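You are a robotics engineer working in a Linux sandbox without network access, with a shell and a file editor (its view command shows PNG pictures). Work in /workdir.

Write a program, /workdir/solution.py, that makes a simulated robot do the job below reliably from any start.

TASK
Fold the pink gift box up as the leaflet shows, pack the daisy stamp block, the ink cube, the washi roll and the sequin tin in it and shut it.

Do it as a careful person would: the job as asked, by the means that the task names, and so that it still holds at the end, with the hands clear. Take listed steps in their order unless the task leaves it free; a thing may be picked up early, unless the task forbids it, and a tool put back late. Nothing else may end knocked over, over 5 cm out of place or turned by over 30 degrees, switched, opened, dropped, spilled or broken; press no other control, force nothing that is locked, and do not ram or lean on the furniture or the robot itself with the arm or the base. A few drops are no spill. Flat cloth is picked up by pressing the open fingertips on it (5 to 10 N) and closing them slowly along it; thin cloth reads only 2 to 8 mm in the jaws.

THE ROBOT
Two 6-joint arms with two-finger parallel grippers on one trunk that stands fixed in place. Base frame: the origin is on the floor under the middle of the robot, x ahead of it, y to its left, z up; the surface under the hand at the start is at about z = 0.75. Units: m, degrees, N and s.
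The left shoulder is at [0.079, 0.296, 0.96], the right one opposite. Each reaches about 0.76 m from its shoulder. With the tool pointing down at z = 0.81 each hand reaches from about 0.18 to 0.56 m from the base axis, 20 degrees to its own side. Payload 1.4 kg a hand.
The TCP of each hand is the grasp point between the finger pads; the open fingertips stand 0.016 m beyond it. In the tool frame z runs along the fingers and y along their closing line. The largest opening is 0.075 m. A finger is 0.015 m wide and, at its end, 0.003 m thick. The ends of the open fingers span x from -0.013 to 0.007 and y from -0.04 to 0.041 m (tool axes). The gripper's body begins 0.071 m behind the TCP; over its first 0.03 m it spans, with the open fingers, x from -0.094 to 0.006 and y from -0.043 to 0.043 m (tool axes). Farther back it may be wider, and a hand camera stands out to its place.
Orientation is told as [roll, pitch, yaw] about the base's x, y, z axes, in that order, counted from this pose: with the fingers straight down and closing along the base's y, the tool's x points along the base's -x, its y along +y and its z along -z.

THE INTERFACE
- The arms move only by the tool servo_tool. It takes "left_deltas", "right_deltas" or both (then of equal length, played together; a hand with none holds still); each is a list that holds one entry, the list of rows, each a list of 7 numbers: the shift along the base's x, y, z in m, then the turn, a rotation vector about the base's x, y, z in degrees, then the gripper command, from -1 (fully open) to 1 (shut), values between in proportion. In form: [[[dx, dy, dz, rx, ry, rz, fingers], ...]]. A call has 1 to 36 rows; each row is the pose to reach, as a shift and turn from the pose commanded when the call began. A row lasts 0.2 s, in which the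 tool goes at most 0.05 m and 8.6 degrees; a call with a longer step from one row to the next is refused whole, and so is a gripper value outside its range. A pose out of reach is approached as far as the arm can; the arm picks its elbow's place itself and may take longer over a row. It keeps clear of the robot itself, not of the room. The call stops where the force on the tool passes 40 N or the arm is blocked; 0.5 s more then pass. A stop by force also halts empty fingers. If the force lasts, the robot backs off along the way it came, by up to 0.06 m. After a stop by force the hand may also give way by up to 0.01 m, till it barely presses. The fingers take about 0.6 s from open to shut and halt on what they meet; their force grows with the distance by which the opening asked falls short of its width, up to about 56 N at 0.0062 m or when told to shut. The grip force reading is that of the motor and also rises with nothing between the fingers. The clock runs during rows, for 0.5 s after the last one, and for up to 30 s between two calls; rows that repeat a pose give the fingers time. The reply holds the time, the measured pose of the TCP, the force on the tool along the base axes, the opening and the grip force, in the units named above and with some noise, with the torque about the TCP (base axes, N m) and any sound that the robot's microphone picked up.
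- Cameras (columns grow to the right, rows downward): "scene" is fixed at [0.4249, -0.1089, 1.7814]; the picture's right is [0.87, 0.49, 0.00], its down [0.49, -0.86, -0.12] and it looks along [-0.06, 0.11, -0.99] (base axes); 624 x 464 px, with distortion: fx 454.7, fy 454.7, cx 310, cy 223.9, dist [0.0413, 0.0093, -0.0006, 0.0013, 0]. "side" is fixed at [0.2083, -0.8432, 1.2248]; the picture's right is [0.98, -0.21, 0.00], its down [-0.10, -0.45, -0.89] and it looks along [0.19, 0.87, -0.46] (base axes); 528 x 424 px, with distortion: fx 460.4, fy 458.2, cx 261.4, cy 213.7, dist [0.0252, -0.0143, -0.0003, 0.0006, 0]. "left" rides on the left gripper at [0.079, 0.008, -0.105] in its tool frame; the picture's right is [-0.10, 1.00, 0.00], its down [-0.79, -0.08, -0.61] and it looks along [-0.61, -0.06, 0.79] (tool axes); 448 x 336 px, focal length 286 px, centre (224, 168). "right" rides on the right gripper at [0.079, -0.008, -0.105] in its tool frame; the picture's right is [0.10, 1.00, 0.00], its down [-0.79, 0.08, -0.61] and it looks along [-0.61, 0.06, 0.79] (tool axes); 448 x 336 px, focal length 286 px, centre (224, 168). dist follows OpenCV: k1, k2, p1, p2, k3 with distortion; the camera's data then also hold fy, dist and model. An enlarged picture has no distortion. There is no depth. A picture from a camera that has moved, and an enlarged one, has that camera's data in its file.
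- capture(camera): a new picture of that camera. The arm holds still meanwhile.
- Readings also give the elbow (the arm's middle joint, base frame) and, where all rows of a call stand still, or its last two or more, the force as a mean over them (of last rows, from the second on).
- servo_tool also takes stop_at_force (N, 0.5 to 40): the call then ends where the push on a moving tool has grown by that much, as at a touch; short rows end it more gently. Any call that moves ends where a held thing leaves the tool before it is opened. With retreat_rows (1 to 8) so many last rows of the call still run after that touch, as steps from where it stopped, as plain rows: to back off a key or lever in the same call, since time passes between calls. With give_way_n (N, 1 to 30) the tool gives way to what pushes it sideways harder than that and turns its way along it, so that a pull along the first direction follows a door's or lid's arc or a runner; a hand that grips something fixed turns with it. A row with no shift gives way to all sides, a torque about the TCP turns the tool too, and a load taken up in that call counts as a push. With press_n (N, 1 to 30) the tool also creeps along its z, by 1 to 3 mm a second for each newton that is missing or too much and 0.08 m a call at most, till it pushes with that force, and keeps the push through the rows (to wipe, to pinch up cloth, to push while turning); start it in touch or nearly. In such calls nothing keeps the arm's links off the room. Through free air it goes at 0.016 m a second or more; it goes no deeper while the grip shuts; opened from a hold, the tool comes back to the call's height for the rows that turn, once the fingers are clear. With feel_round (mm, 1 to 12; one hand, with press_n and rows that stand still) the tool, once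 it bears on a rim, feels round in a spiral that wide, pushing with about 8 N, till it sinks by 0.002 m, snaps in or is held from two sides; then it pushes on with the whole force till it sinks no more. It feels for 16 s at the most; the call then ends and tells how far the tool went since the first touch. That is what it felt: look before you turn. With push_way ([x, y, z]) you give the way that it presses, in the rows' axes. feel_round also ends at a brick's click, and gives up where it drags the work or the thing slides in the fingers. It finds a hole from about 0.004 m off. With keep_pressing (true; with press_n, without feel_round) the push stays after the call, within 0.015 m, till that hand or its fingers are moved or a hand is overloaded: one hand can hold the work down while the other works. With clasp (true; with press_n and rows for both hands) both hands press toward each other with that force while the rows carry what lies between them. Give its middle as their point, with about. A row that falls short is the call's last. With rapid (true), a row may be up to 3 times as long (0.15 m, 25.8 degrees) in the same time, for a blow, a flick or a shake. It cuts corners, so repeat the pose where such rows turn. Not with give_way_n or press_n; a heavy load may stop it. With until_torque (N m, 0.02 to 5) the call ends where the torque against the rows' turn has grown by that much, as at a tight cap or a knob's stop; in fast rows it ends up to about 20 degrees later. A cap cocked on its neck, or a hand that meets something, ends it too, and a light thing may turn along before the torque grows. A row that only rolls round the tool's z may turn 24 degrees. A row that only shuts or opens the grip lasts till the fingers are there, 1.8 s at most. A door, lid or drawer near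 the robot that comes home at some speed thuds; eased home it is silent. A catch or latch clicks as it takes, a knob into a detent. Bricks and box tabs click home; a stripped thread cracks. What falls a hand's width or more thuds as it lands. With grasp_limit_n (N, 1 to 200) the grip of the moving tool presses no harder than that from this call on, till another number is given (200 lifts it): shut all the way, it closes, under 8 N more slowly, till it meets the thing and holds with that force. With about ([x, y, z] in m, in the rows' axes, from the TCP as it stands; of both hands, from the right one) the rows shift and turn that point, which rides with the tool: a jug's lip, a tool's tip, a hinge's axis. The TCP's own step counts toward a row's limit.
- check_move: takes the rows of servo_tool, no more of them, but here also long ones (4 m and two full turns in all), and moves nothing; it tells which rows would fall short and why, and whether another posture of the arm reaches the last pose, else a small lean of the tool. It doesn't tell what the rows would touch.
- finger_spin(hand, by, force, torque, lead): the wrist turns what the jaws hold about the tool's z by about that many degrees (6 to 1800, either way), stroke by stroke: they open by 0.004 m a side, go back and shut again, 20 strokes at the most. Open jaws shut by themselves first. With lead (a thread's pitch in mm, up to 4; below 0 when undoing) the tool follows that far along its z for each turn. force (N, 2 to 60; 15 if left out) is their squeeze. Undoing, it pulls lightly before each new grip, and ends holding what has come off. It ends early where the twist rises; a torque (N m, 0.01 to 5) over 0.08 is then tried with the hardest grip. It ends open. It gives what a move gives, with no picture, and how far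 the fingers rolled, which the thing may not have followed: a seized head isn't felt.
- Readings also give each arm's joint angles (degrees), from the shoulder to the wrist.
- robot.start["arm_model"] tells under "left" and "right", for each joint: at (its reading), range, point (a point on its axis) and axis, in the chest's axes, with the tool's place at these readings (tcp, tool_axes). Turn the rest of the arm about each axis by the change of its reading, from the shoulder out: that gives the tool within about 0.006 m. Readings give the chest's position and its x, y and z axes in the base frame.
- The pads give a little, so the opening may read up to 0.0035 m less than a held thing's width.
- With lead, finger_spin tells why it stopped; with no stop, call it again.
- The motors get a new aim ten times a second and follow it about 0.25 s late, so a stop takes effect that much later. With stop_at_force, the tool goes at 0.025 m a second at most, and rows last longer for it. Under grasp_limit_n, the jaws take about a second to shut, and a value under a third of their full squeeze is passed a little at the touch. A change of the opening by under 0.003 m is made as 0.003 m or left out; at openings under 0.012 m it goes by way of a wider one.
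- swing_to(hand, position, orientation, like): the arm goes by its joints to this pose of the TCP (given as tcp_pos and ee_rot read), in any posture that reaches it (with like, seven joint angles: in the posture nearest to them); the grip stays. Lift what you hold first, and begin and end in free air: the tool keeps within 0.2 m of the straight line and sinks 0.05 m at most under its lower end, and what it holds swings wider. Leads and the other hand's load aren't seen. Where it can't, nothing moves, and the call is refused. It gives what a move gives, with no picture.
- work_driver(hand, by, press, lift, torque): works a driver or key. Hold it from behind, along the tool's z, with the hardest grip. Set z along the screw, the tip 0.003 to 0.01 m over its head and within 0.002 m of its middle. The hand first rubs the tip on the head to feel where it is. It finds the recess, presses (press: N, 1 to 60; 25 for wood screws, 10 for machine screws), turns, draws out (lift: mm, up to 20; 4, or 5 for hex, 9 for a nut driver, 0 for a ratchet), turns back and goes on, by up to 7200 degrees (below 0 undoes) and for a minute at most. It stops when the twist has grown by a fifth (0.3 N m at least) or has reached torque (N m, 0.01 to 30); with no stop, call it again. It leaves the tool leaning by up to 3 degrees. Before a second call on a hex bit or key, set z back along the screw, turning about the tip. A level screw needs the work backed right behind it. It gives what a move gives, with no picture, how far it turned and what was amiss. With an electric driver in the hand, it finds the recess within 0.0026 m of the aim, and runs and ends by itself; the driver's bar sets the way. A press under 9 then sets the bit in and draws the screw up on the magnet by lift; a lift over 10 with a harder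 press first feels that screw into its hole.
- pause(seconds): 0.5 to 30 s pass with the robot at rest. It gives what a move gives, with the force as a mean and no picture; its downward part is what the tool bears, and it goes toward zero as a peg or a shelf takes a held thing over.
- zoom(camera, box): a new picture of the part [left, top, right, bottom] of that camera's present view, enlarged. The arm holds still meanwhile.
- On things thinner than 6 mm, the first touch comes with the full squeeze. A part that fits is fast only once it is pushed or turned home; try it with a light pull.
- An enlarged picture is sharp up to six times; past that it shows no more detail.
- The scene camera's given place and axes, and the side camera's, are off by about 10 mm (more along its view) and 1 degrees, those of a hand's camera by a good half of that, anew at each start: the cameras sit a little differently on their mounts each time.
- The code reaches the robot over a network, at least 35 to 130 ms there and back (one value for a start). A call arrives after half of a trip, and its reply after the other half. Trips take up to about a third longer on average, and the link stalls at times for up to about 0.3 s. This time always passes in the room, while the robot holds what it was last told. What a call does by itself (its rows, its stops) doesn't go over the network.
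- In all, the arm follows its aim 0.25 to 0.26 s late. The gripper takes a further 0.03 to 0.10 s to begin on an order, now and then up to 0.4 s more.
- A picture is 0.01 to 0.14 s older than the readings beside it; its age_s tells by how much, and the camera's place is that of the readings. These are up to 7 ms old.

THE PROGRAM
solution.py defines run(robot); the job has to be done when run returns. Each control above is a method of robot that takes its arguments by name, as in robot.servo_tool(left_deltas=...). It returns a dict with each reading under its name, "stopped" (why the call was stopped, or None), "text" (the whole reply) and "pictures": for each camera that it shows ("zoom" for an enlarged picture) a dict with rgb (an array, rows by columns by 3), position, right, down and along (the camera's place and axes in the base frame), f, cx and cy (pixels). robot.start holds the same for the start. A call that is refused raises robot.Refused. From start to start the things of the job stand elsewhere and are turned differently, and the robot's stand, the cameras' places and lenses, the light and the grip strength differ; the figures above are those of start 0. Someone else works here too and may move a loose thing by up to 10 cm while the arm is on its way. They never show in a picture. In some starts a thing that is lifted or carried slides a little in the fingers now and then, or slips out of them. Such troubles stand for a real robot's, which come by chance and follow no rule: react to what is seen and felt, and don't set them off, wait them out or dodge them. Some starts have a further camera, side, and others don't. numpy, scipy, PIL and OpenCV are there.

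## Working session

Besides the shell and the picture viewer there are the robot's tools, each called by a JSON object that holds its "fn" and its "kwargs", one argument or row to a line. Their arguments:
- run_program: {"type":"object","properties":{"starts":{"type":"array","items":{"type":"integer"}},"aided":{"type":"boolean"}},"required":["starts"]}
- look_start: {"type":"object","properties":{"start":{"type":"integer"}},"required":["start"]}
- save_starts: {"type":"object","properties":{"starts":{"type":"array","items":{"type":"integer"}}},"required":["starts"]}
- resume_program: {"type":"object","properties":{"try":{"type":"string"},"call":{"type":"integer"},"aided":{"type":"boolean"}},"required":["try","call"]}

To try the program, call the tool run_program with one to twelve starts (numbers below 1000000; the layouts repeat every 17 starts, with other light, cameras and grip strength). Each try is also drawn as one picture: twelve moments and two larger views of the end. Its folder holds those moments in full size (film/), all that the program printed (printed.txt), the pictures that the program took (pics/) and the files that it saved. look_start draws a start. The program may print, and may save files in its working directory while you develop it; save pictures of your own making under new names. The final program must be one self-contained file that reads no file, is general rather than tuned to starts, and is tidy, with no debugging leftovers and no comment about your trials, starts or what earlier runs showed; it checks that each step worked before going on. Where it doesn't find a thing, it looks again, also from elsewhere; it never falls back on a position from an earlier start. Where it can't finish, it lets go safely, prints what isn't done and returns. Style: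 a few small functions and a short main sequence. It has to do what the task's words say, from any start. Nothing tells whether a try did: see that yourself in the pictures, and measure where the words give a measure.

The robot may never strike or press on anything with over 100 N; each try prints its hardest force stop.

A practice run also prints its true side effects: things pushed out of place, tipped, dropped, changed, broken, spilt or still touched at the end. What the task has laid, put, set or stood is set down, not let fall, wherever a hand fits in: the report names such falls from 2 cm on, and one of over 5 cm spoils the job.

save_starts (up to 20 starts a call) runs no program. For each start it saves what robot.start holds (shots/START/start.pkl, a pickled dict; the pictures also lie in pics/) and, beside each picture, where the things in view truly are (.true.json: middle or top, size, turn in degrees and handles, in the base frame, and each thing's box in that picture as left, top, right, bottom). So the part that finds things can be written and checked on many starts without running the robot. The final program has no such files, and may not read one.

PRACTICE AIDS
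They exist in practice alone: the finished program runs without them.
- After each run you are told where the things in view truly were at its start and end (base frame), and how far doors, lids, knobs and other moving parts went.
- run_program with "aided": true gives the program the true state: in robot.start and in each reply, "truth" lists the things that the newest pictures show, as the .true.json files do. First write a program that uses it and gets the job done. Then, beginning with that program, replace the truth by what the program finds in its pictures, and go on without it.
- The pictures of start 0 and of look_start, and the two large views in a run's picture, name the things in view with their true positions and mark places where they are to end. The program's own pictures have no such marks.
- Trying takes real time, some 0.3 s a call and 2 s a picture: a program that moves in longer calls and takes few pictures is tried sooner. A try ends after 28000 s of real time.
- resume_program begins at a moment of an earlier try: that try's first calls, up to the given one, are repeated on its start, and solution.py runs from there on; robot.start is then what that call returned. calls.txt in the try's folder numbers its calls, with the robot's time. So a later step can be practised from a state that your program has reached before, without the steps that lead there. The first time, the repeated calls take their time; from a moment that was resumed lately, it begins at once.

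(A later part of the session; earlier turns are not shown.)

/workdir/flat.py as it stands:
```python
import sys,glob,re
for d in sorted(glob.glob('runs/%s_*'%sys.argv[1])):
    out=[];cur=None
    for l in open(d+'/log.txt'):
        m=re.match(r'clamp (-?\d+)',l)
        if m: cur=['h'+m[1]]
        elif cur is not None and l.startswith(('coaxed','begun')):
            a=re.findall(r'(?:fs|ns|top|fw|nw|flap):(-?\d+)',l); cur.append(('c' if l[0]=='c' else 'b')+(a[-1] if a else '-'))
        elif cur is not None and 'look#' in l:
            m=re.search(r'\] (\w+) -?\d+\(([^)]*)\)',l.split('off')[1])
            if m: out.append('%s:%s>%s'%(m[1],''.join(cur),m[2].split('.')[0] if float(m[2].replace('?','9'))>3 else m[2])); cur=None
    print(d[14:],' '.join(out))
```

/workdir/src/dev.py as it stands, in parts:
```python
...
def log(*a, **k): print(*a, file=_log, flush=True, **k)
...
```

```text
truly, at the start (base frame, m): pink gift box middle [0.486, -0.207, 0.751], turned 171.0 degrees; daisy stamp block middle [0.509, 0.186, 0.768], turned 39.0 degrees; pink gift box inside top [0.486, -0.208, 0.753], turned 171.0 degrees; ink cube middle [0.574, 0.232, 0.768], turned 29.0 degrees; washi roll middle [0.561, 0.112, 0.768], turned -145.0 degrees; sequin tin middle [0.626, 0.159, 0.767], turned 45.0 degrees; pink gift box right side middle [0.367, -0.188, 0.751], turned to 0.0 degrees (shut 90.0, open 0.0); pink gift box right front ear middle [0.384, -0.077, 0.751], turned to -0.0 degrees (shut 90.0, open 0.0); pink gift box right back ear middle [0.35, -0.297, 0.751], turned to 0.0 degrees (shut 90.0, open 0.0); pink gift box front wall middle [0.503, -0.097, 0.751], turned to -0.0 degrees (shut 90.0, open 0.0); pink gift box wall top middle [0.507, -0.07, 0.751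], turned to -0.0 degrees (shut 90.0, open 0.0); pink gift box inner wall middle [0.511, -0.043, 0.751], turned to 0.0 degrees (shut 90.0, open 0.0); pink gift box back wall middle [0.469, -0.316, 0.751], turned to -0.0 degrees (shut 90.0, open 0.0); order board middle [0.568, 0.172, 0.754], turned 35.0 degrees; pink gift box right lid wing middle [0.344, -0.407, 0.751], turned to 0.0 degrees (shut 90.0, open 0.0); pink gift box left side middle [0.605, -0.225, 0.751], turned to 0.0 degrees (shut 90.0, open 0.0)
truly, at the end (base frame, m): pink gift box middle [0.384, -0.153, 0.751], turned -179.0 degrees; daisy stamp block middle [0.346, -0.186, 0.763], turned 16.0 degrees; pink gift box inside top [0.385, -0.155, 0.753], turned -179.0 degrees; ink cube middle [0.427, -0.182, 0.763], turned 16.0 degrees; washi roll middle [0.346, -0.122, 0.763], turned 161.0 degrees; sequin tin middle [0.424, -0.128, 0.762], turned 7.0 degrees; pink gift box right back ear middle [0.316, -0.238, 0.776], turned to 89.4 degrees (shut 90.0, open 0.0); pink gift box back wall middle [0.385, -0.241, 0.776], turned to 87.5 degrees (shut 90.0, open 0.0); pink gift box left back ear middle [0.455, -0.236, 0.775], turned to 89.5 degrees (shut 90.0, open 0.0); pink gift box right lid wing middle [0.294, -0.159, 0.777], turned to 93.5 degrees (shut 90.0, open 0.0); pink gift box right side middle [0.288, -0.154, 0.776], turned to 89.6 degrees (shut 90.0, open 0.0); pink gift box lid middle [0.385, -0.16, 0.796], turned to 94.8 degrees (shut 90.0, open 0.0)
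truly, parts that move: pink gift box right side turns from 90 (shut) to 0 (open) degrees: 0 at the start, 0 to 144.7 on the way, 89.6 at the end; pink gift box right front ear turns from 90 (shut) to 0 (open) degrees: -0 at the start, -24 to 144.7 on the way, 89.6 at the end; pink gift box right back ear turns from 90 (shut) to 0 (open) degrees: 0 at the start, -24 to 149.7 on the way, 89.4 at the end; pink gift box front wall turns from 90 (shut) to 0 (open) degrees: -0 at the start, -0.1 to 90.9 on the way, 89.4 at the end; pink gift box wall top turns from 90 (shut) to 0 (open) degrees: -0 at the start, -0 to 98.4 on the way, 93 at the end; pink gift box inner wall turns from 90 (shut) to 0 (open) degrees: 0 at the start, 0 to 108.7 on the way, 86.2 at the end; pink gift box back wall turns from 90 (shut) to 0 (open) degrees: -0 at the start, -0.1 to 90.5 on the way, 87.5 at the end; pink gift box right lid wing turns from 90 (shut) to 0 (open) degrees: 0 at the start, 0 to 156.8 on the way, 93.5 at the end

start 40: the program ran to its end; ended at 1559 s after 701 calls; force stops 0; side effects: none; picture: runs/108_start40/film.png
truly, at the start (base frame, m): pink gift box middle [0.411, -0.119, 0.751], turned -171.0 degrees; daisy stamp block middle [0.35, 0.221, 0.768], turned 65.0 degrees; pink gift box inside top [0.411, -0.12, 0.753], turned -171.0 degrees; ink cube middle [0.389, 0.291, 0.768], turned 55.0 degrees; washi roll middle [0.428, 0.177, 0.768], turned -119.0 degrees; sequin tin middle [0.467, 0.247, 0.767], turned 71.0 degrees; pink gift box right front ear middle [0.274, -0.027, 0.751], turned to -0.0 degrees (shut 90.0, open 0.0); pink gift box right side middle [0.292, -0.138, 0.751], turned to 0.0 degrees (shut 90.0, open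 0.0); pink gift box front wall middle [0.394, -0.009, 0.751], turned to -0.0 degrees (shut 90.0, open 0.0); pink gift box wall top middle [0.389, 0.018, 0.751], turned to -0.0 degrees (shut 90.0, open 0.0); pink gift box inner wall middle [0.385, 0.044, 0.751], turned to 0.0 degrees (shut 90.0, open 0.0); order board middle [0.409, 0.234, 0.754], turned 61.0 degrees; pink gift box right back ear middle [0.309, -0.246, 0.751], turned to 0.0 degrees (shut 90.0, open 0.0); pink gift box back wall middle [0.428, -0.228, 0.751], turned to -0.0 degrees (shut 90.0, open 0.0); pink gift box left front ear middle [0.512, 0.011, 0.751], turned to -0.0 degrees (shut 90.0, open 0.0); pink gift box left side middle [0.53, -0.1, 0.751], turned to 0.0 degrees (shut 90.0, open 0.0)
truly, at the end (base frame, m): pink gift box middle [0.386, -0.143, 0.751], turned -176.0 degrees; daisy stamp block middle [0.35, -0.173, 0.763], turned 5.0 degrees; pink gift box inside top [0.386, -0.145, 0.753], turned -176.0 degrees; ink cube middle [0.426, -0.165, 0.763], turned 35.0 degrees; washi roll middle [0.346, -0.11, 0.763], turned 178.0 degrees; sequin tin middle [0.424, -0.107, 0.762], turned -2.0 degrees; pink gift box right back ear middle [0.322, -0.231, 0.776], turned to 89.4 degrees (shut 90.0, open 0.0); pink gift box back wall middle [0.392, -0.23, 0.776], turned to 88.0 degrees (shut 90.0, open 0.0); order board middle [0.413, 0.236, 0.754], turned 60.0 degrees; pink gift box left back ear middle [0.461, -0.222, 0.776], turned to 89.4 degrees (shut 90.0, open 0.0); pink gift box right lid wing middle [0.296, -0.154, 0.777], turned to 93.2 degrees (shut 90.0, open 0.0); pink gift box right side middle [0.29, -0.15, 0.776], turned to 89.6 degrees (shut 90.0, open 0.0); pink gift box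 lid middle [0.387, -0.15, 0.796], turned to 94.3 degrees (shut 90.0, open 0.0)
truly, parts that move: pink gift box right front ear turns from 90 (shut) to 0 (open) degrees: -0 at the start, -26.1 to 146.5 on the way, 89.6 at the end; pink gift box right side turns from 90 (shut) to 0 (open) degrees: 0 at the start, 0 to 145.4 on the way, 89.6 at the end; pink gift box front wall turns from 90 (shut) to 0 (open) degrees: -0 at the start, -0.1 to 90.8 on the way, 89.4 at the end; pink gift box wall top turns from 90 (shut) to 0 (open) degrees: -0 at the start, -0 to 98.3 on the way, 92.1 at the end; pink gift box inner wall turns from 90 (shut) to 0 (open) degrees: 0 at the start, -0.1 to 109.3 on the way, 87.1 at the end; pink gift box right back ear turns from 90 (shut) to 0 (open) degrees: 0 at the start, -26.1 to 149 on the way, 89.4 at the end; pink gift box back wall turns from 90 (shut) to 0 (open) degrees: -0 at the start, -0.2 to 90.5 on the way, 88 at the end; pink gift box left front ear turns from 90 (shut) to 0 (open) degrees: -0 at the start, -18.6 to 146.4 on the way, 89.6 at the end

start 41: the program ran to its end; ended at 1624 s after 745 calls; force stops 0; side effects: none; picture: runs/108_start41/film.png
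truly, at the start (base frame, m): pink gift box middle [0.435, -0.116, 0.751], turned 172.0 degrees; daisy stamp block middle [0.45, 0.257, 0.768], turned -80.0 degrees; pink gift box inside top [0.435, -0.117, 0.753], turned 172.0 degrees; ink cube middle [0.459, 0.177, 0.768], turned -90.0 degrees; washi roll middle [0.36, 0.246, 0.768], turned 96.0 degrees; sequin tin middle [0.369, 0.167, 0.767], turned -74.0 degrees; pink gift box right side middle [0.315, -0.098, 0.751], turned to 0.0 degrees (shut 90.0, open 0.0); pink gift box right front ear middle [0.332, 0.013, 0.751], turned to -0.0 degrees (shut 90.0, open 0.0); order board middle [0.409, 0.212, 0.754], turned -84.0 degrees; pink gift box right back ear middle [0.299, -0.207, 0.751], turned to 0.0 degrees (shut 90.0, open 0.0); pink gift box front wall middle [0.451, -0.006, 0.751], turned to -0.0 degrees (shut 90.0, open 0.0); pink gift box wall top middle [0.455, 0.021, 0.751], turned to -0.0 degrees (shut 90.0, open 0.0); pink gift box inner wall middle [0.459, 0.048, 0.751], turned to 0.0 degrees (shut 90.0, open 0.0); pink gift box back wall middle [0.419, -0.225, 0.751], turned to -0.0 degrees (shut 90.0, open 0.0); pink gift box right lid wing middle [0.293, -0.316, 0.751], turned to 0.0 degrees (shut 90.0, open 0.0); pink gift box left side middle [0.554, -0.133, 0.751], turned to 0.0 degrees (shut 90.0, open 0.0)
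truly, at the end (base frame, m): pink gift box middle [0.376, -0.133, 0.751], turned -177.0 degrees; daisy stamp block middle [0.339, -0.161, 0.763], turned -177.0 degrees; pink gift box inside top [0.377, -0.135, 0.753], turned -177.0 degrees; ink cube middle [0.417, -0.152, 0.763], turned -162.0 degrees; washi roll middle [0.337, -0.097, 0.763], turned 33.0 degrees; sequin tin middle [0.416, -0.093, 0.762], turned -132.0 degrees; pink gift box right back ear middle [0.311, -0.22, 0.776], turned to 89.4 degrees (shut 90.0, open 0.0); pink gift box back wall middle [0.381, -0.22, 0.776], turned to 87.6 degrees (shut 90.0, open 0.0); order board middle [0.411, 0.21, 0.754], turned -84.0 degrees; pink gift box left back ear middle [0.45, -0.213, 0.776], turned to 89.4 degrees (shut 90.0, open 0.0)
truly, parts that move: pink gift box right side turns from 90 (shut) to 0 (open) degrees: 0 at the start, 0 to 143.7 on the way, 89.6 at the end; pink gift box right front ear turns from 90 (shut) to 0 (open) degrees: -0 at the start, -21.3 to 146.3 on the way, 89.6 at the end; pink gift box right back ear turns from 90 (shut) to 0 (open) degrees: 0 at the start, -21.3 to 149.8 on the way, 89.4 at the end; pink gift box front wall turns from 90 (shut) to 0 (open) degrees: -0 at the start, -0.1 to 91.1 on the way, 89.4 at the end; pink gift box wall top turns from 90 (shut) to 0 (open) degrees: -0 at the start, -0 to 98.5 on the way, 90.6 at the end; pink gift box inner wall turns from 90 (shut) to 0 (open) degrees: 0 at the start, -0.9 to 110.5 on the way, 88.5 at the end; pink gift box back wall turns from 90 (shut) to 0 (open) degrees: -0 at the start, -0.1 to 90.5 on the way, 87.6 at the end; pink gift box right lid wing turns from 90 (shut) to 0 (open) degrees: 0 at the start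, 0 to 158.5 on the way, 94.6 at the end

start 42: the program ran to its end; ended at 1606 s after 734 calls; force stops 1, the hardest at 40 N; side effects: none; picture: runs/108_start42/film.png
truly, at the start (base frame, m): pink gift box middle [0.367, -0.228, 0.751], turned 179.0 degrees; daisy stamp block middle [0.442, 0.105, 0.768], turned -127.0 degrees; pink gift box inside top [0.367, -0.23, 0.753], turned 179.0 degrees; ink cube middle [0.39, 0.044, 0.768], turned -137.0 degrees; washi roll middle [0.374, 0.164, 0.768], turned 49.0 degrees; sequin tin middle [0.322, 0.103, 0.767], turned -121.0 degrees; order board middle [0.382, 0.104, 0.754], turned -131.0 degrees; pink gift box right side middle [0.247, -0.225, 0.751], turned to 0.0 degrees (shut 90.0, open 0.0); pink gift box right front ear middle [0.249, -0.113, 0.751], turned to -0.0 degrees (shut 90.0, open 0.0); pink gift box inner wall middle [0.371, -0.063, 0.751], turned to 0.0 degrees (shut 90.0, open 0.0); pink gift box front wall middle [0.37, -0.117, 0.751], turned to -0.0 degrees (shut 90.0, open 0.0); pink gift box wall top middle [0.37, -0.09, 0.751], turned to -0.0 degrees (shut 90.0, open 0.0); pink gift box right back ear middle [0.245, -0.336, 0.751], turned to 0.0 degrees (shut 90.0, open 0.0); pink gift box back wall middle [0.365, -0.339, 0.751], turned to -0.0 degrees (shut 90.0, open 0.0); pink gift box left side middle [0.488, -0.231, 0.751], turned to 0.0 degrees (shut 90.0, open 0.0); pink gift box left front ear middle [0.49, -0.118, 0.751], turned to -0.0 degrees (shut 90.0, open 0.0)
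truly, at the end (base frame, m): pink gift box middle [0.375, -0.144, 0.751], turned -177.0 degrees; daisy stamp block middle [0.34, -0.176, 0.763], turned -176.0 degrees; pink gift box inside top [0.375, -0.146, 0.753], turned -177.0 degrees; ink cube middle [0.414, -0.167, 0.763], turned -146.0 degrees; washi roll middle [0.338, -0.108, 0.763], turned -12.0 degrees; sequin tin middle [0.415, -0.104, 0.762], turned -159.0 degrees; pink gift box right back ear middle [0.31, -0.232, 0.776], turned to 89.4 degrees (shut 90.0, open 0.0); pink gift box back wall middle [0.38, -0.232, 0.776], turned to 87.5 degrees (shut 90.0, open 0.0); pink gift box left back ear middle [0.449, -0.224, 0.776], turned to 89.4 degrees (shut 90.0, open 0.0); pink gift box right lid wing middle [0.284, -0.154, 0.777], turned to 92.0 degrees (shut 90.0, open 0.0); pink gift box right side middle [0.278, -0.15, 0.776], turned to 89.6 degrees (shut 90.0, open 0.0); pink gift box lid middle [0.375, -0.151, 0.796], turned to 94.8 degrees (shut 90.0, open 0.0); gift box leaflet middle [0.625, -0.327, 0.883], turned -88.0 degrees
truly, parts that move: pink gift box right side turns from 90 (shut) to 0 (open) degrees: 0 at the start, 0 to 145.2 on the way, 89.6 at the end; pink gift box right front ear turns from 90 (shut) to 0 (open) degrees: -0 at the start, -25.6 to 146.3 on the way, 89.6 at the end; pink gift box inner wall turns from 90 (shut) to 0 (open) degrees: 0 at the start, 0 to 108.7 on the way, 85.5 at the end; pink gift box front wall turns from 90 (shut) to 0 (open) degrees: -0 at the start, -0.1 to 90.8 on the way, 89.4 at the end; pink gift box wall top turns from 90 (shut) to 0 (open) degrees: -0 at the start, -0 to 98.5 on the way, 93.6 at the end; pink gift box right back ear turns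 from 90 (shut) to 0 (open) degrees: 0 at the start, -25.5 to 151.5 on the way, 89.4 at the end; pink gift box back wall turns from 90 (shut) to 0 (open) degrees: -0 at the start, -0.1 to 90.5 on the way, 87.5 at the end; pink gift box left side turns from 90 (shut) to 0 (open) degrees: 0 at the start, 0 to 143.7 on the way, 89.6 at the end

start 43: the program ran to its end; ended at 1500 s after 671 calls; force stops 1, the hardest at 72 N; side effects: none; picture: runs/108_start43/film.png
truly, at the start (base frame, m): pink gift box middle [0.398, -0.153, 0.751], turned -177.0 degrees; daisy stamp block middle [0.499, 0.195, 0.768], turned -88.0 degrees; pink gift box inside top [0.398, -0.155, 0.753], turned -177.0 degrees; ink cube middle [0.497, 0.115, 0.768], turned -98.0 degrees; washi roll middle [0.409, 0.197, 0.768], turned 88.0 degrees; sequin tin middle [0.407, 0.117, 0.767], turned -82.0 degrees; pink gift box right side middle [0.278, -0.16, 0.751], turned to 0.0 degrees (shut 90.0, open 0.0); pink gift box right front ear middle [0.272, -0.048, 0.751], turned to -0.0 degrees (shut 90.0, open 0.0); pink gift box front wall middle [0.392, -0.043, 0.751], turned to -0.0 degrees (shut 90.0, open 0.0); pink gift box right back ear middle [0.284, -0.27, 0.751], turned to 0.0 degrees (shut 90.0, open 0.0); pink gift box wall top middle [0.391, -0.015, 0.751], turned to -0.0 degrees (shut 90.0, open 0.0); pink gift box back wall middle [0.404, -0.264, 0.751], turned to -0.0 degrees (shut 90.0, open 0.0); pink gift box inner wall middle [0.389, 0.011, 0.751], turned to 0.0 degrees (shut 90.0, open 0.0); order board middle [0.453, 0.156, 0.754], turned -92.0 degrees; pink gift box left side middle [0.519, -0.147, 0.751], turned to 0.0 degrees (shut 90.0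, open 0.0); pink gift box left front ear middle [0.513, -0.035, 0.751], turned to -0.0 degrees (shut 90.0, open 0.0)
truly, at the end (base frame, m): pink gift box middle [0.403, -0.106, 0.751], turned -178.0 degrees; daisy stamp block middle [0.364, -0.127, 0.763], turned 167.0 degrees; pink gift box inside top [0.403, -0.107, 0.753], turned -178.0 degrees; ink cube middle [0.439, -0.141, 0.763], turned -144.0 degrees; washi roll middle [0.369, -0.081, 0.763], turned 44.0 degrees; sequin tin middle [0.444, -0.083, 0.762], turned -117.0 degrees; pink gift box lid flap middle [0.409, -0.297, 0.939], turned to -1.2 degrees (shut 90.0, open 0.0); pink gift box right lid wing middle [0.316, -0.25, 0.853], turned to 93.5 degrees (shut 90.0, open 0.0); pink gift box lid middle [0.408, -0.264, 0.844], turned to 53.4 degrees (shut 90.0, open 0.0); pink gift box left lid wing middle [0.497, -0.245, 0.853], turned to 95.5 degrees (shut 90.0, open 0.0); pink gift box right back ear middle [0.335, -0.185, 0.776], turned to 103.5 degrees (shut 90.0, open 0.0); pink gift box back wall middle [0.406, -0.215, 0.759], turned to 17.9 degrees (shut 90.0, open 0.0)
truly, parts that move: pink gift box right side turns from 90 (shut) to 0 (open) degrees: 0 at the start, 0 to 145.5 on the way, 89.1 at the end; pink gift box right front ear turns from 90 (shut) to 0 (open) degrees: -0 at the start, -26.2 to 142.2 on the way, 89.6 at the end; pink gift box front wall turns from 90 (shut) to 0 (open) degrees: -0 at the start, -0.1 to 90.9 on the way, 89.4 at the end; pink gift box right back ear turns from 90 (shut) to 0 (open) degrees: 0 at the start, -26.2 to 172 on the way, 103.5 at the end; pink gift box wall top turns from 90 (shut) to 0 (open) degrees: -0 at the start, -0.1 to 98.4 on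 the way, 88.8 at the end; pink gift box back wall turns from 90 (shut) to 0 (open) degrees: -0 at the start, -0 to 77.1 on the way, 17.9 at the end; pink gift box inner wall turns from 90 (shut) to 0 (open) degrees: 0 at the start, -0.7 to 109 on the way, 90.3 at the end; pink gift box left side turns from 90 (shut) to 0 (open) degrees: 0 at the start, 0 to 143.7 on the way, 89.1 at the end

start 45: the program ran to its end; ended at 773 s after 357 calls; force stops 1, the hardest at 42 N; side effects: none; picture: runs/108_start45/film.png
truly, at the start (base frame, m): pink gift box middle [0.488, -0.3, 0.751], turned 168.0 degrees; daisy stamp block middle [0.515, 0.005, 0.768], turned 150.0 degrees; pink gift box inside top [0.488, -0.302, 0.753], turned 168.0 degrees; ink cube middle [0.449, 0.05, 0.768], turned 140.0 degrees; washi roll middle [0.565, 0.08, 0.768], turned -34.0 degrees; sequin tin middle [0.499, 0.125, 0.767], turned 156.0 degrees; pink gift box right side middle [0.37, -0.276, 0.751], turned to 0.0 degrees (shut 90.0, open 0.0); pink gift box right front ear middle [0.392, -0.165, 0.751], turned to -0.0 degrees (shut 90.0, open 0.0); pink gift box right back ear middle [0.348, -0.384, 0.751], turned to 0.0 degrees (shut 90.0, open 0.0); pink gift box front wall middle [0.51, -0.191, 0.751], turned to -0.0 degrees (shut 90.0, open 0.0); pink gift box back wall middle [0.466, -0.408, 0.751], turned to -0.0 degrees (shut 90.0, open 0.0); pink gift box wall top middle [0.516, -0.165, 0.751], turned to -0.0 degrees (shut 90.0, open 0.0); pink gift box right lid wing middle [0.335, -0.493, 0.751], turned to 0.0 degrees (shut 90.0, open 0.0); pink gift box inner wall middle [0.521, -0.138, 0.751], turned to 0.0 degrees (shut 90.0, open 0.0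); pink gift box lid middle [0.444, -0.512, 0.751], turned to 0.0 degrees (shut 90.0, open 0.0); pink gift box left side middle [0.606, -0.324, 0.751], turned to 0.0 degrees (shut 90.0, open 0.0)
truly, at the end (base frame, m): pink gift box middle [0.39, -0.234, 0.752], turned 169.0 degrees; daisy stamp block middle [0.508, 0.009, 0.768], turned 149.0 degrees; pink gift box inside top [0.39, -0.236, 0.753], turned 169.0 degrees; ink cube middle [0.448, 0.05, 0.768], turned 140.0 degrees; washi roll middle [0.565, 0.08, 0.768], turned -34.0 degrees; sequin tin middle [0.498, 0.125, 0.767], turned 156.0 degrees; pink gift box right lid wing middle [0.238, -0.427, 0.752], turned to 0.0 degrees (shut 90.0, open 0.0); pink gift box lid flap middle [0.327, -0.545, 0.751], turned to 0.0 degrees (shut 90.0, open 0.0); pink gift box lid middle [0.347, -0.446, 0.752], turned to -0.0 degrees (shut 90.0, open 0.0); pink gift box right back ear middle [0.304, -0.302, 0.777], turned to 88.5 degrees (shut 90.0, open 0.0); pink gift box back wall middle [0.368, -0.343, 0.752], turned to 0.0 degrees (shut 90.0, open 0.0); pink gift box left lid wing middle [0.455, -0.471, 0.752], turned to 0.1 degrees (shut 90.0, open 0.0); pink gift box left back ear middle [0.445, -0.332, 0.779], turned to 85.2 degrees (shut 90.0, open 0.0); pink gift box right side middle [0.294, -0.215, 0.776], turned to 87.0 degrees (shut 90.0, open 0.0); pink gift box left side middle [0.488, -0.254, 0.775], turned to 82.9 degrees (shut 90.0, open 0.0); pink gift box right front ear middle [0.34, -0.136, 0.777], turned to 85.1 degrees (shut 90.0, open 0.0)
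truly, parts that move: pink gift box right side turns from 90 (shut) to 0 (open) degrees: 0 at the start, 0 to 145 on the way, 87 at the end; pink gift box right front ear turns from 90 (shut) to 0 (open) degrees: -0 at the start, -25 to 142.4 on the way, 85.1 at the end; pink gift box right back ear turns from 90 (shut) to 0 (open) degrees: 0 at the start, -24.9 to 149.4 on the way, 88.5 at the end; pink gift box front wall turns from 90 (shut) to 0 (open) degrees: -0 at the start, -0.1 to 93.3 on the way, 52.7 at the end; pink gift box back wall turns from 90 (shut) to 0 (open) degrees: -0 at the start, -0.2 to 0.1 on the way, 0 at the end; pink gift box wall top turns from 90 (shut) to 0 (open) degrees: -0 at the start, -0 to 83.1 on the way, 47.8 at the end; pink gift box right lid wing turns from 90 (shut) to 0 (open) degrees: 0 at the start, 0 to 0 on the way, 0 at the end; pink gift box inner wall turns from 90 (shut) to 0 (open) degrees: 0 at the start, 0 to 14.4 on the way, 3.2 at the end
```

```bash
cd /workdir; cat > sm.sh <<'E'
#!/bin/bash
for d in runs/$1_*; do echo "${d:14}: $(grep -E '^== done' $d/log.txt | tail -1 | cut -d' ' -f3,4) | $(grep -E '^(FAILED|MISHAP|NOTE)' $d/log.txt | cut -c1-120 | uniq -c | sed 's/^ *//' | tr '\n' ';') W:$(grep -E '^WRONG' $d/log.txt | cut -c7- | tr '\n' ',')"; done
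E
chmod +x sm.sh; ./sm.sh 108 | cut -c1-420; python3 - 108 < flat.py | sed -E 's/[a-z]+:h0b[0-9-]+>(1[0-9]|[23][0-9])//g; s/ +/ /g'
```

```text
27: 7 shut_lid | 1 MISHAP the front wall did not lock |  the left arm was held up ['click_tabs', 'go', 'play'];1 MISHAP the near wing would not stand up |  the right arm was held up ['stroke', 'go', 'play'];1 NOTE the ink cube has been moved; W:far side,near front ear,
34: 7 shut_lid | 1 NOTE the daisy stamp block is not held well; W:
35: 5 raise_back | 1 MISHAP the front wall did not lock |  the left arm was held up ['click_tabs', 'go', 'play'];6 NOTE the daisy stamp block is not held well;1 FAILED pack_things Stuck('the daisy stamp block is not in the box') ; W:
36: 7 shut_lid |  W:lid,
37: 7 shut_lid | 1 MISHAP the front wall did not lock |  the left arm was held up ['click_tabs', 'go', 'play'];1 NOTE the sequin tin is not held well; W:near front ear,near side,
38: 6 pack_things | 1 MISHAP the near side would not stand up |  the right arm was held up ['stroke', 'prise', 'go', 'play'];1 MISHAP the near front ear would not stay in |  the left arm was held up ['sweep_ear', 'travel', 'go', 'play'];1 FAILED shut_lid Stuck('the lid does not stay shut') ; W:
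39: 7 shut_lid | 1 NOTE the sequin tin has been moved; W:
40: 7 shut_lid |  W:lid,
41: 7 shut_lid | 1 NOTE the ink cube has been moved; W:
42: 7 shut_lid | 1 MISHAP the far side would not stand up |  the right arm was held up ['stroke', 'play']; W:top,lid,back,
43: 6 pack_things | 1 MISHAP the front wall did not lock |  the left arm was held up ['click_tabs', 'go', 'play'];1 MISHAP the box could not be slid into reach |  the box is not seen as it should be ['look'];1 NOTE the box is not seen as it should be;1 MISHAP the lid does not stay shut |  the lid is caught ['swing_lid_over', 'lower_lid'];1 MISHAP the lid does not stay shut |  the lid is caught ['tuck_flap', 'lower_li
45: 2 fold_ears | 1 MISHAP the front wall did not lock |  the left arm was held up ['click_tabs', 'go', 'play'];1 FAILED fold_front Stuck('the box is not seen as it should be') ; W:
27 top:h0b5>2.4 
34 
35 
36 top:h0b4>2.5 
37 fw:h0b11>0.1 fw:h0c9>1.4 
38 ns:h0c12>0.9 flap:h0b10>7 
39 fs:h0b9>3 fs:h0c13>4 
40 
41 top:h0b5>0.3 fw:h0b11>1.2 fw:h0c11>3 
42 
43 
45 
```

```bash
cd /workdir && ./sm.sh 108 && wc -l src/*.py && cat sm.sh lg.sh mk.py
```

```text
27: 7 shut_lid | 1 MISHAP the front wall did not lock |  the left arm was held up ['click_tabs', 'go', 'play'];1 MISHAP the near wing would not stand up |  the right arm was held up ['stroke', 'go', 'play'];1 NOTE the ink cube has been moved; W:far side,near front ear,
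34: 7 shut_lid | 1 NOTE the daisy stamp block is not held well; W:
35: 5 raise_back | 1 MISHAP the front wall did not lock |  the left arm was held up ['click_tabs', 'go', 'play'];6 NOTE the daisy stamp block is not held well;1 FAILED pack_things Stuck('the daisy stamp block is not in the box') ; W:
36: 7 shut_lid |  W:lid,
37: 7 shut_lid | 1 MISHAP the front wall did not lock |  the left arm was held up ['click_tabs', 'go', 'play'];1 NOTE the sequin tin is not held well; W:near front ear,near side,
38: 6 pack_things | 1 MISHAP the near side would not stand up |  the right arm was held up ['stroke', 'prise', 'go', 'play'];1 MISHAP the near front ear would not stay in |  the left arm was held up ['sweep_ear', 'travel', 'go', 'play'];1 FAILED shut_lid Stuck('the lid does not stay shut') ; W:
39: 7 shut_lid | 1 NOTE the sequin tin has been moved; W:
40: 7 shut_lid |  W:lid,
41: 7 shut_lid | 1 NOTE the ink cube has been moved; W:
42: 7 shut_lid | 1 MISHAP the far side would not stand up |  the right arm was held up ['stroke', 'play']; W:top,lid,back,
43: 6 pack_things | 1 MISHAP the front wall did not lock |  the left arm was held up ['click_tabs', 'go', 'play'];1 MISHAP the box could not be slid into reach |  the box is not seen as it should be ['look'];1 NOTE the box is not seen as it should be;1 MISHAP the lid does not stay shut |  the lid is caught ['swing_lid_over', 'lower_lid'];1 MISHAP the lid does not stay shut |  the lid is caught ['tuck_flap', 'lower_lid'];1 FAILED shut_lid Stuck('the lid does not stay shut') ; W:lid,back,flap,
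45: 2 fold_ears | 1 MISHAP the front wall did not lock |  the left arm was held up ['click_tabs', 'go', 'play'];1 FAILED fold_front Stuck('the box is not seen as it should be') ; W:
   81 src/a_geom.py
  295 src/b_arm.py
   69 src/c_box.py
  352 src/d_eye.py
   77 src/dev.py
  694 src/e_steps.py
 1568 total
#!/bin/bash
for d in runs/$1_*; do echo "${d:14}: $(grep -E '^== done' $d/log.txt | tail -1 | cut -d' ' -f3,4) | $(grep -E '^(FAILED|MISHAP|NOTE)' $d/log.txt | cut -c1-120 | uniq -c | sed 's/^ *//' | tr '\n' ';') W:$(grep -E '^WRONG' $d/log.txt | cut -c7- | tr '\n' ',')"; done
#!/bin/bash
# lg.sh runprefix [from] [to] [head]
f=$(ls -d /workdir/runs/$1*|head -1)/log.txt
if [ -n "$2" ]; then sed -n "/== done $2/,/== done $3/p" $f; else cat $f; fi | cut -c1-200 | sed 's/Ty[-0-9.]* //; s/  */ /g; s/box \[[- 01]*\]//; s/; the commanded.*//; s/#cam.*//; s/(the readings.*//' | head -${4:-200}
#!/usr/bin/env python3
"""mk.py first last [run]  : dev build ; mk.py final"""
import sys,glob,os
src=''.join(open(f).read() for f in sorted(glob.glob('/workdir/src/[a-z]_*.py')))
if sys.argv[1]=='final':
    src=''.join(l for l in src.splitlines(True) if not l.rstrip().endswith('#dev'))
else:
    a,b=int(sys.argv[1]),int(sys.argv[2]); state=''
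    if a:
        d=glob.glob(f'/workdir/runs/{sys.argv[3]}*')[0]; n,state=open(f'{d}/ck_{a}.txt').read().split('\n'); print('resume',os.path.basename(d),n)
    src+=f"\nCHEAT={os.environ.get('CHEAT',0)}\nFIRST,LAST,STATE,PICS,KEEP={a},{b},{state!r},{os.environ.get('PICS',1)},{os.environ.get('KEEP',1)}\n"+open('/workdir/src/dev.py').read()
if os.environ.get('EXP'): src+=open('/workdir/exp.py').read()+'\nSTEPS=dict.fromkeys(range(FIRST+1),exp)\n'
compile(src,'solution.py','exec'); open('/workdir/solution.py','w').write(src)
```

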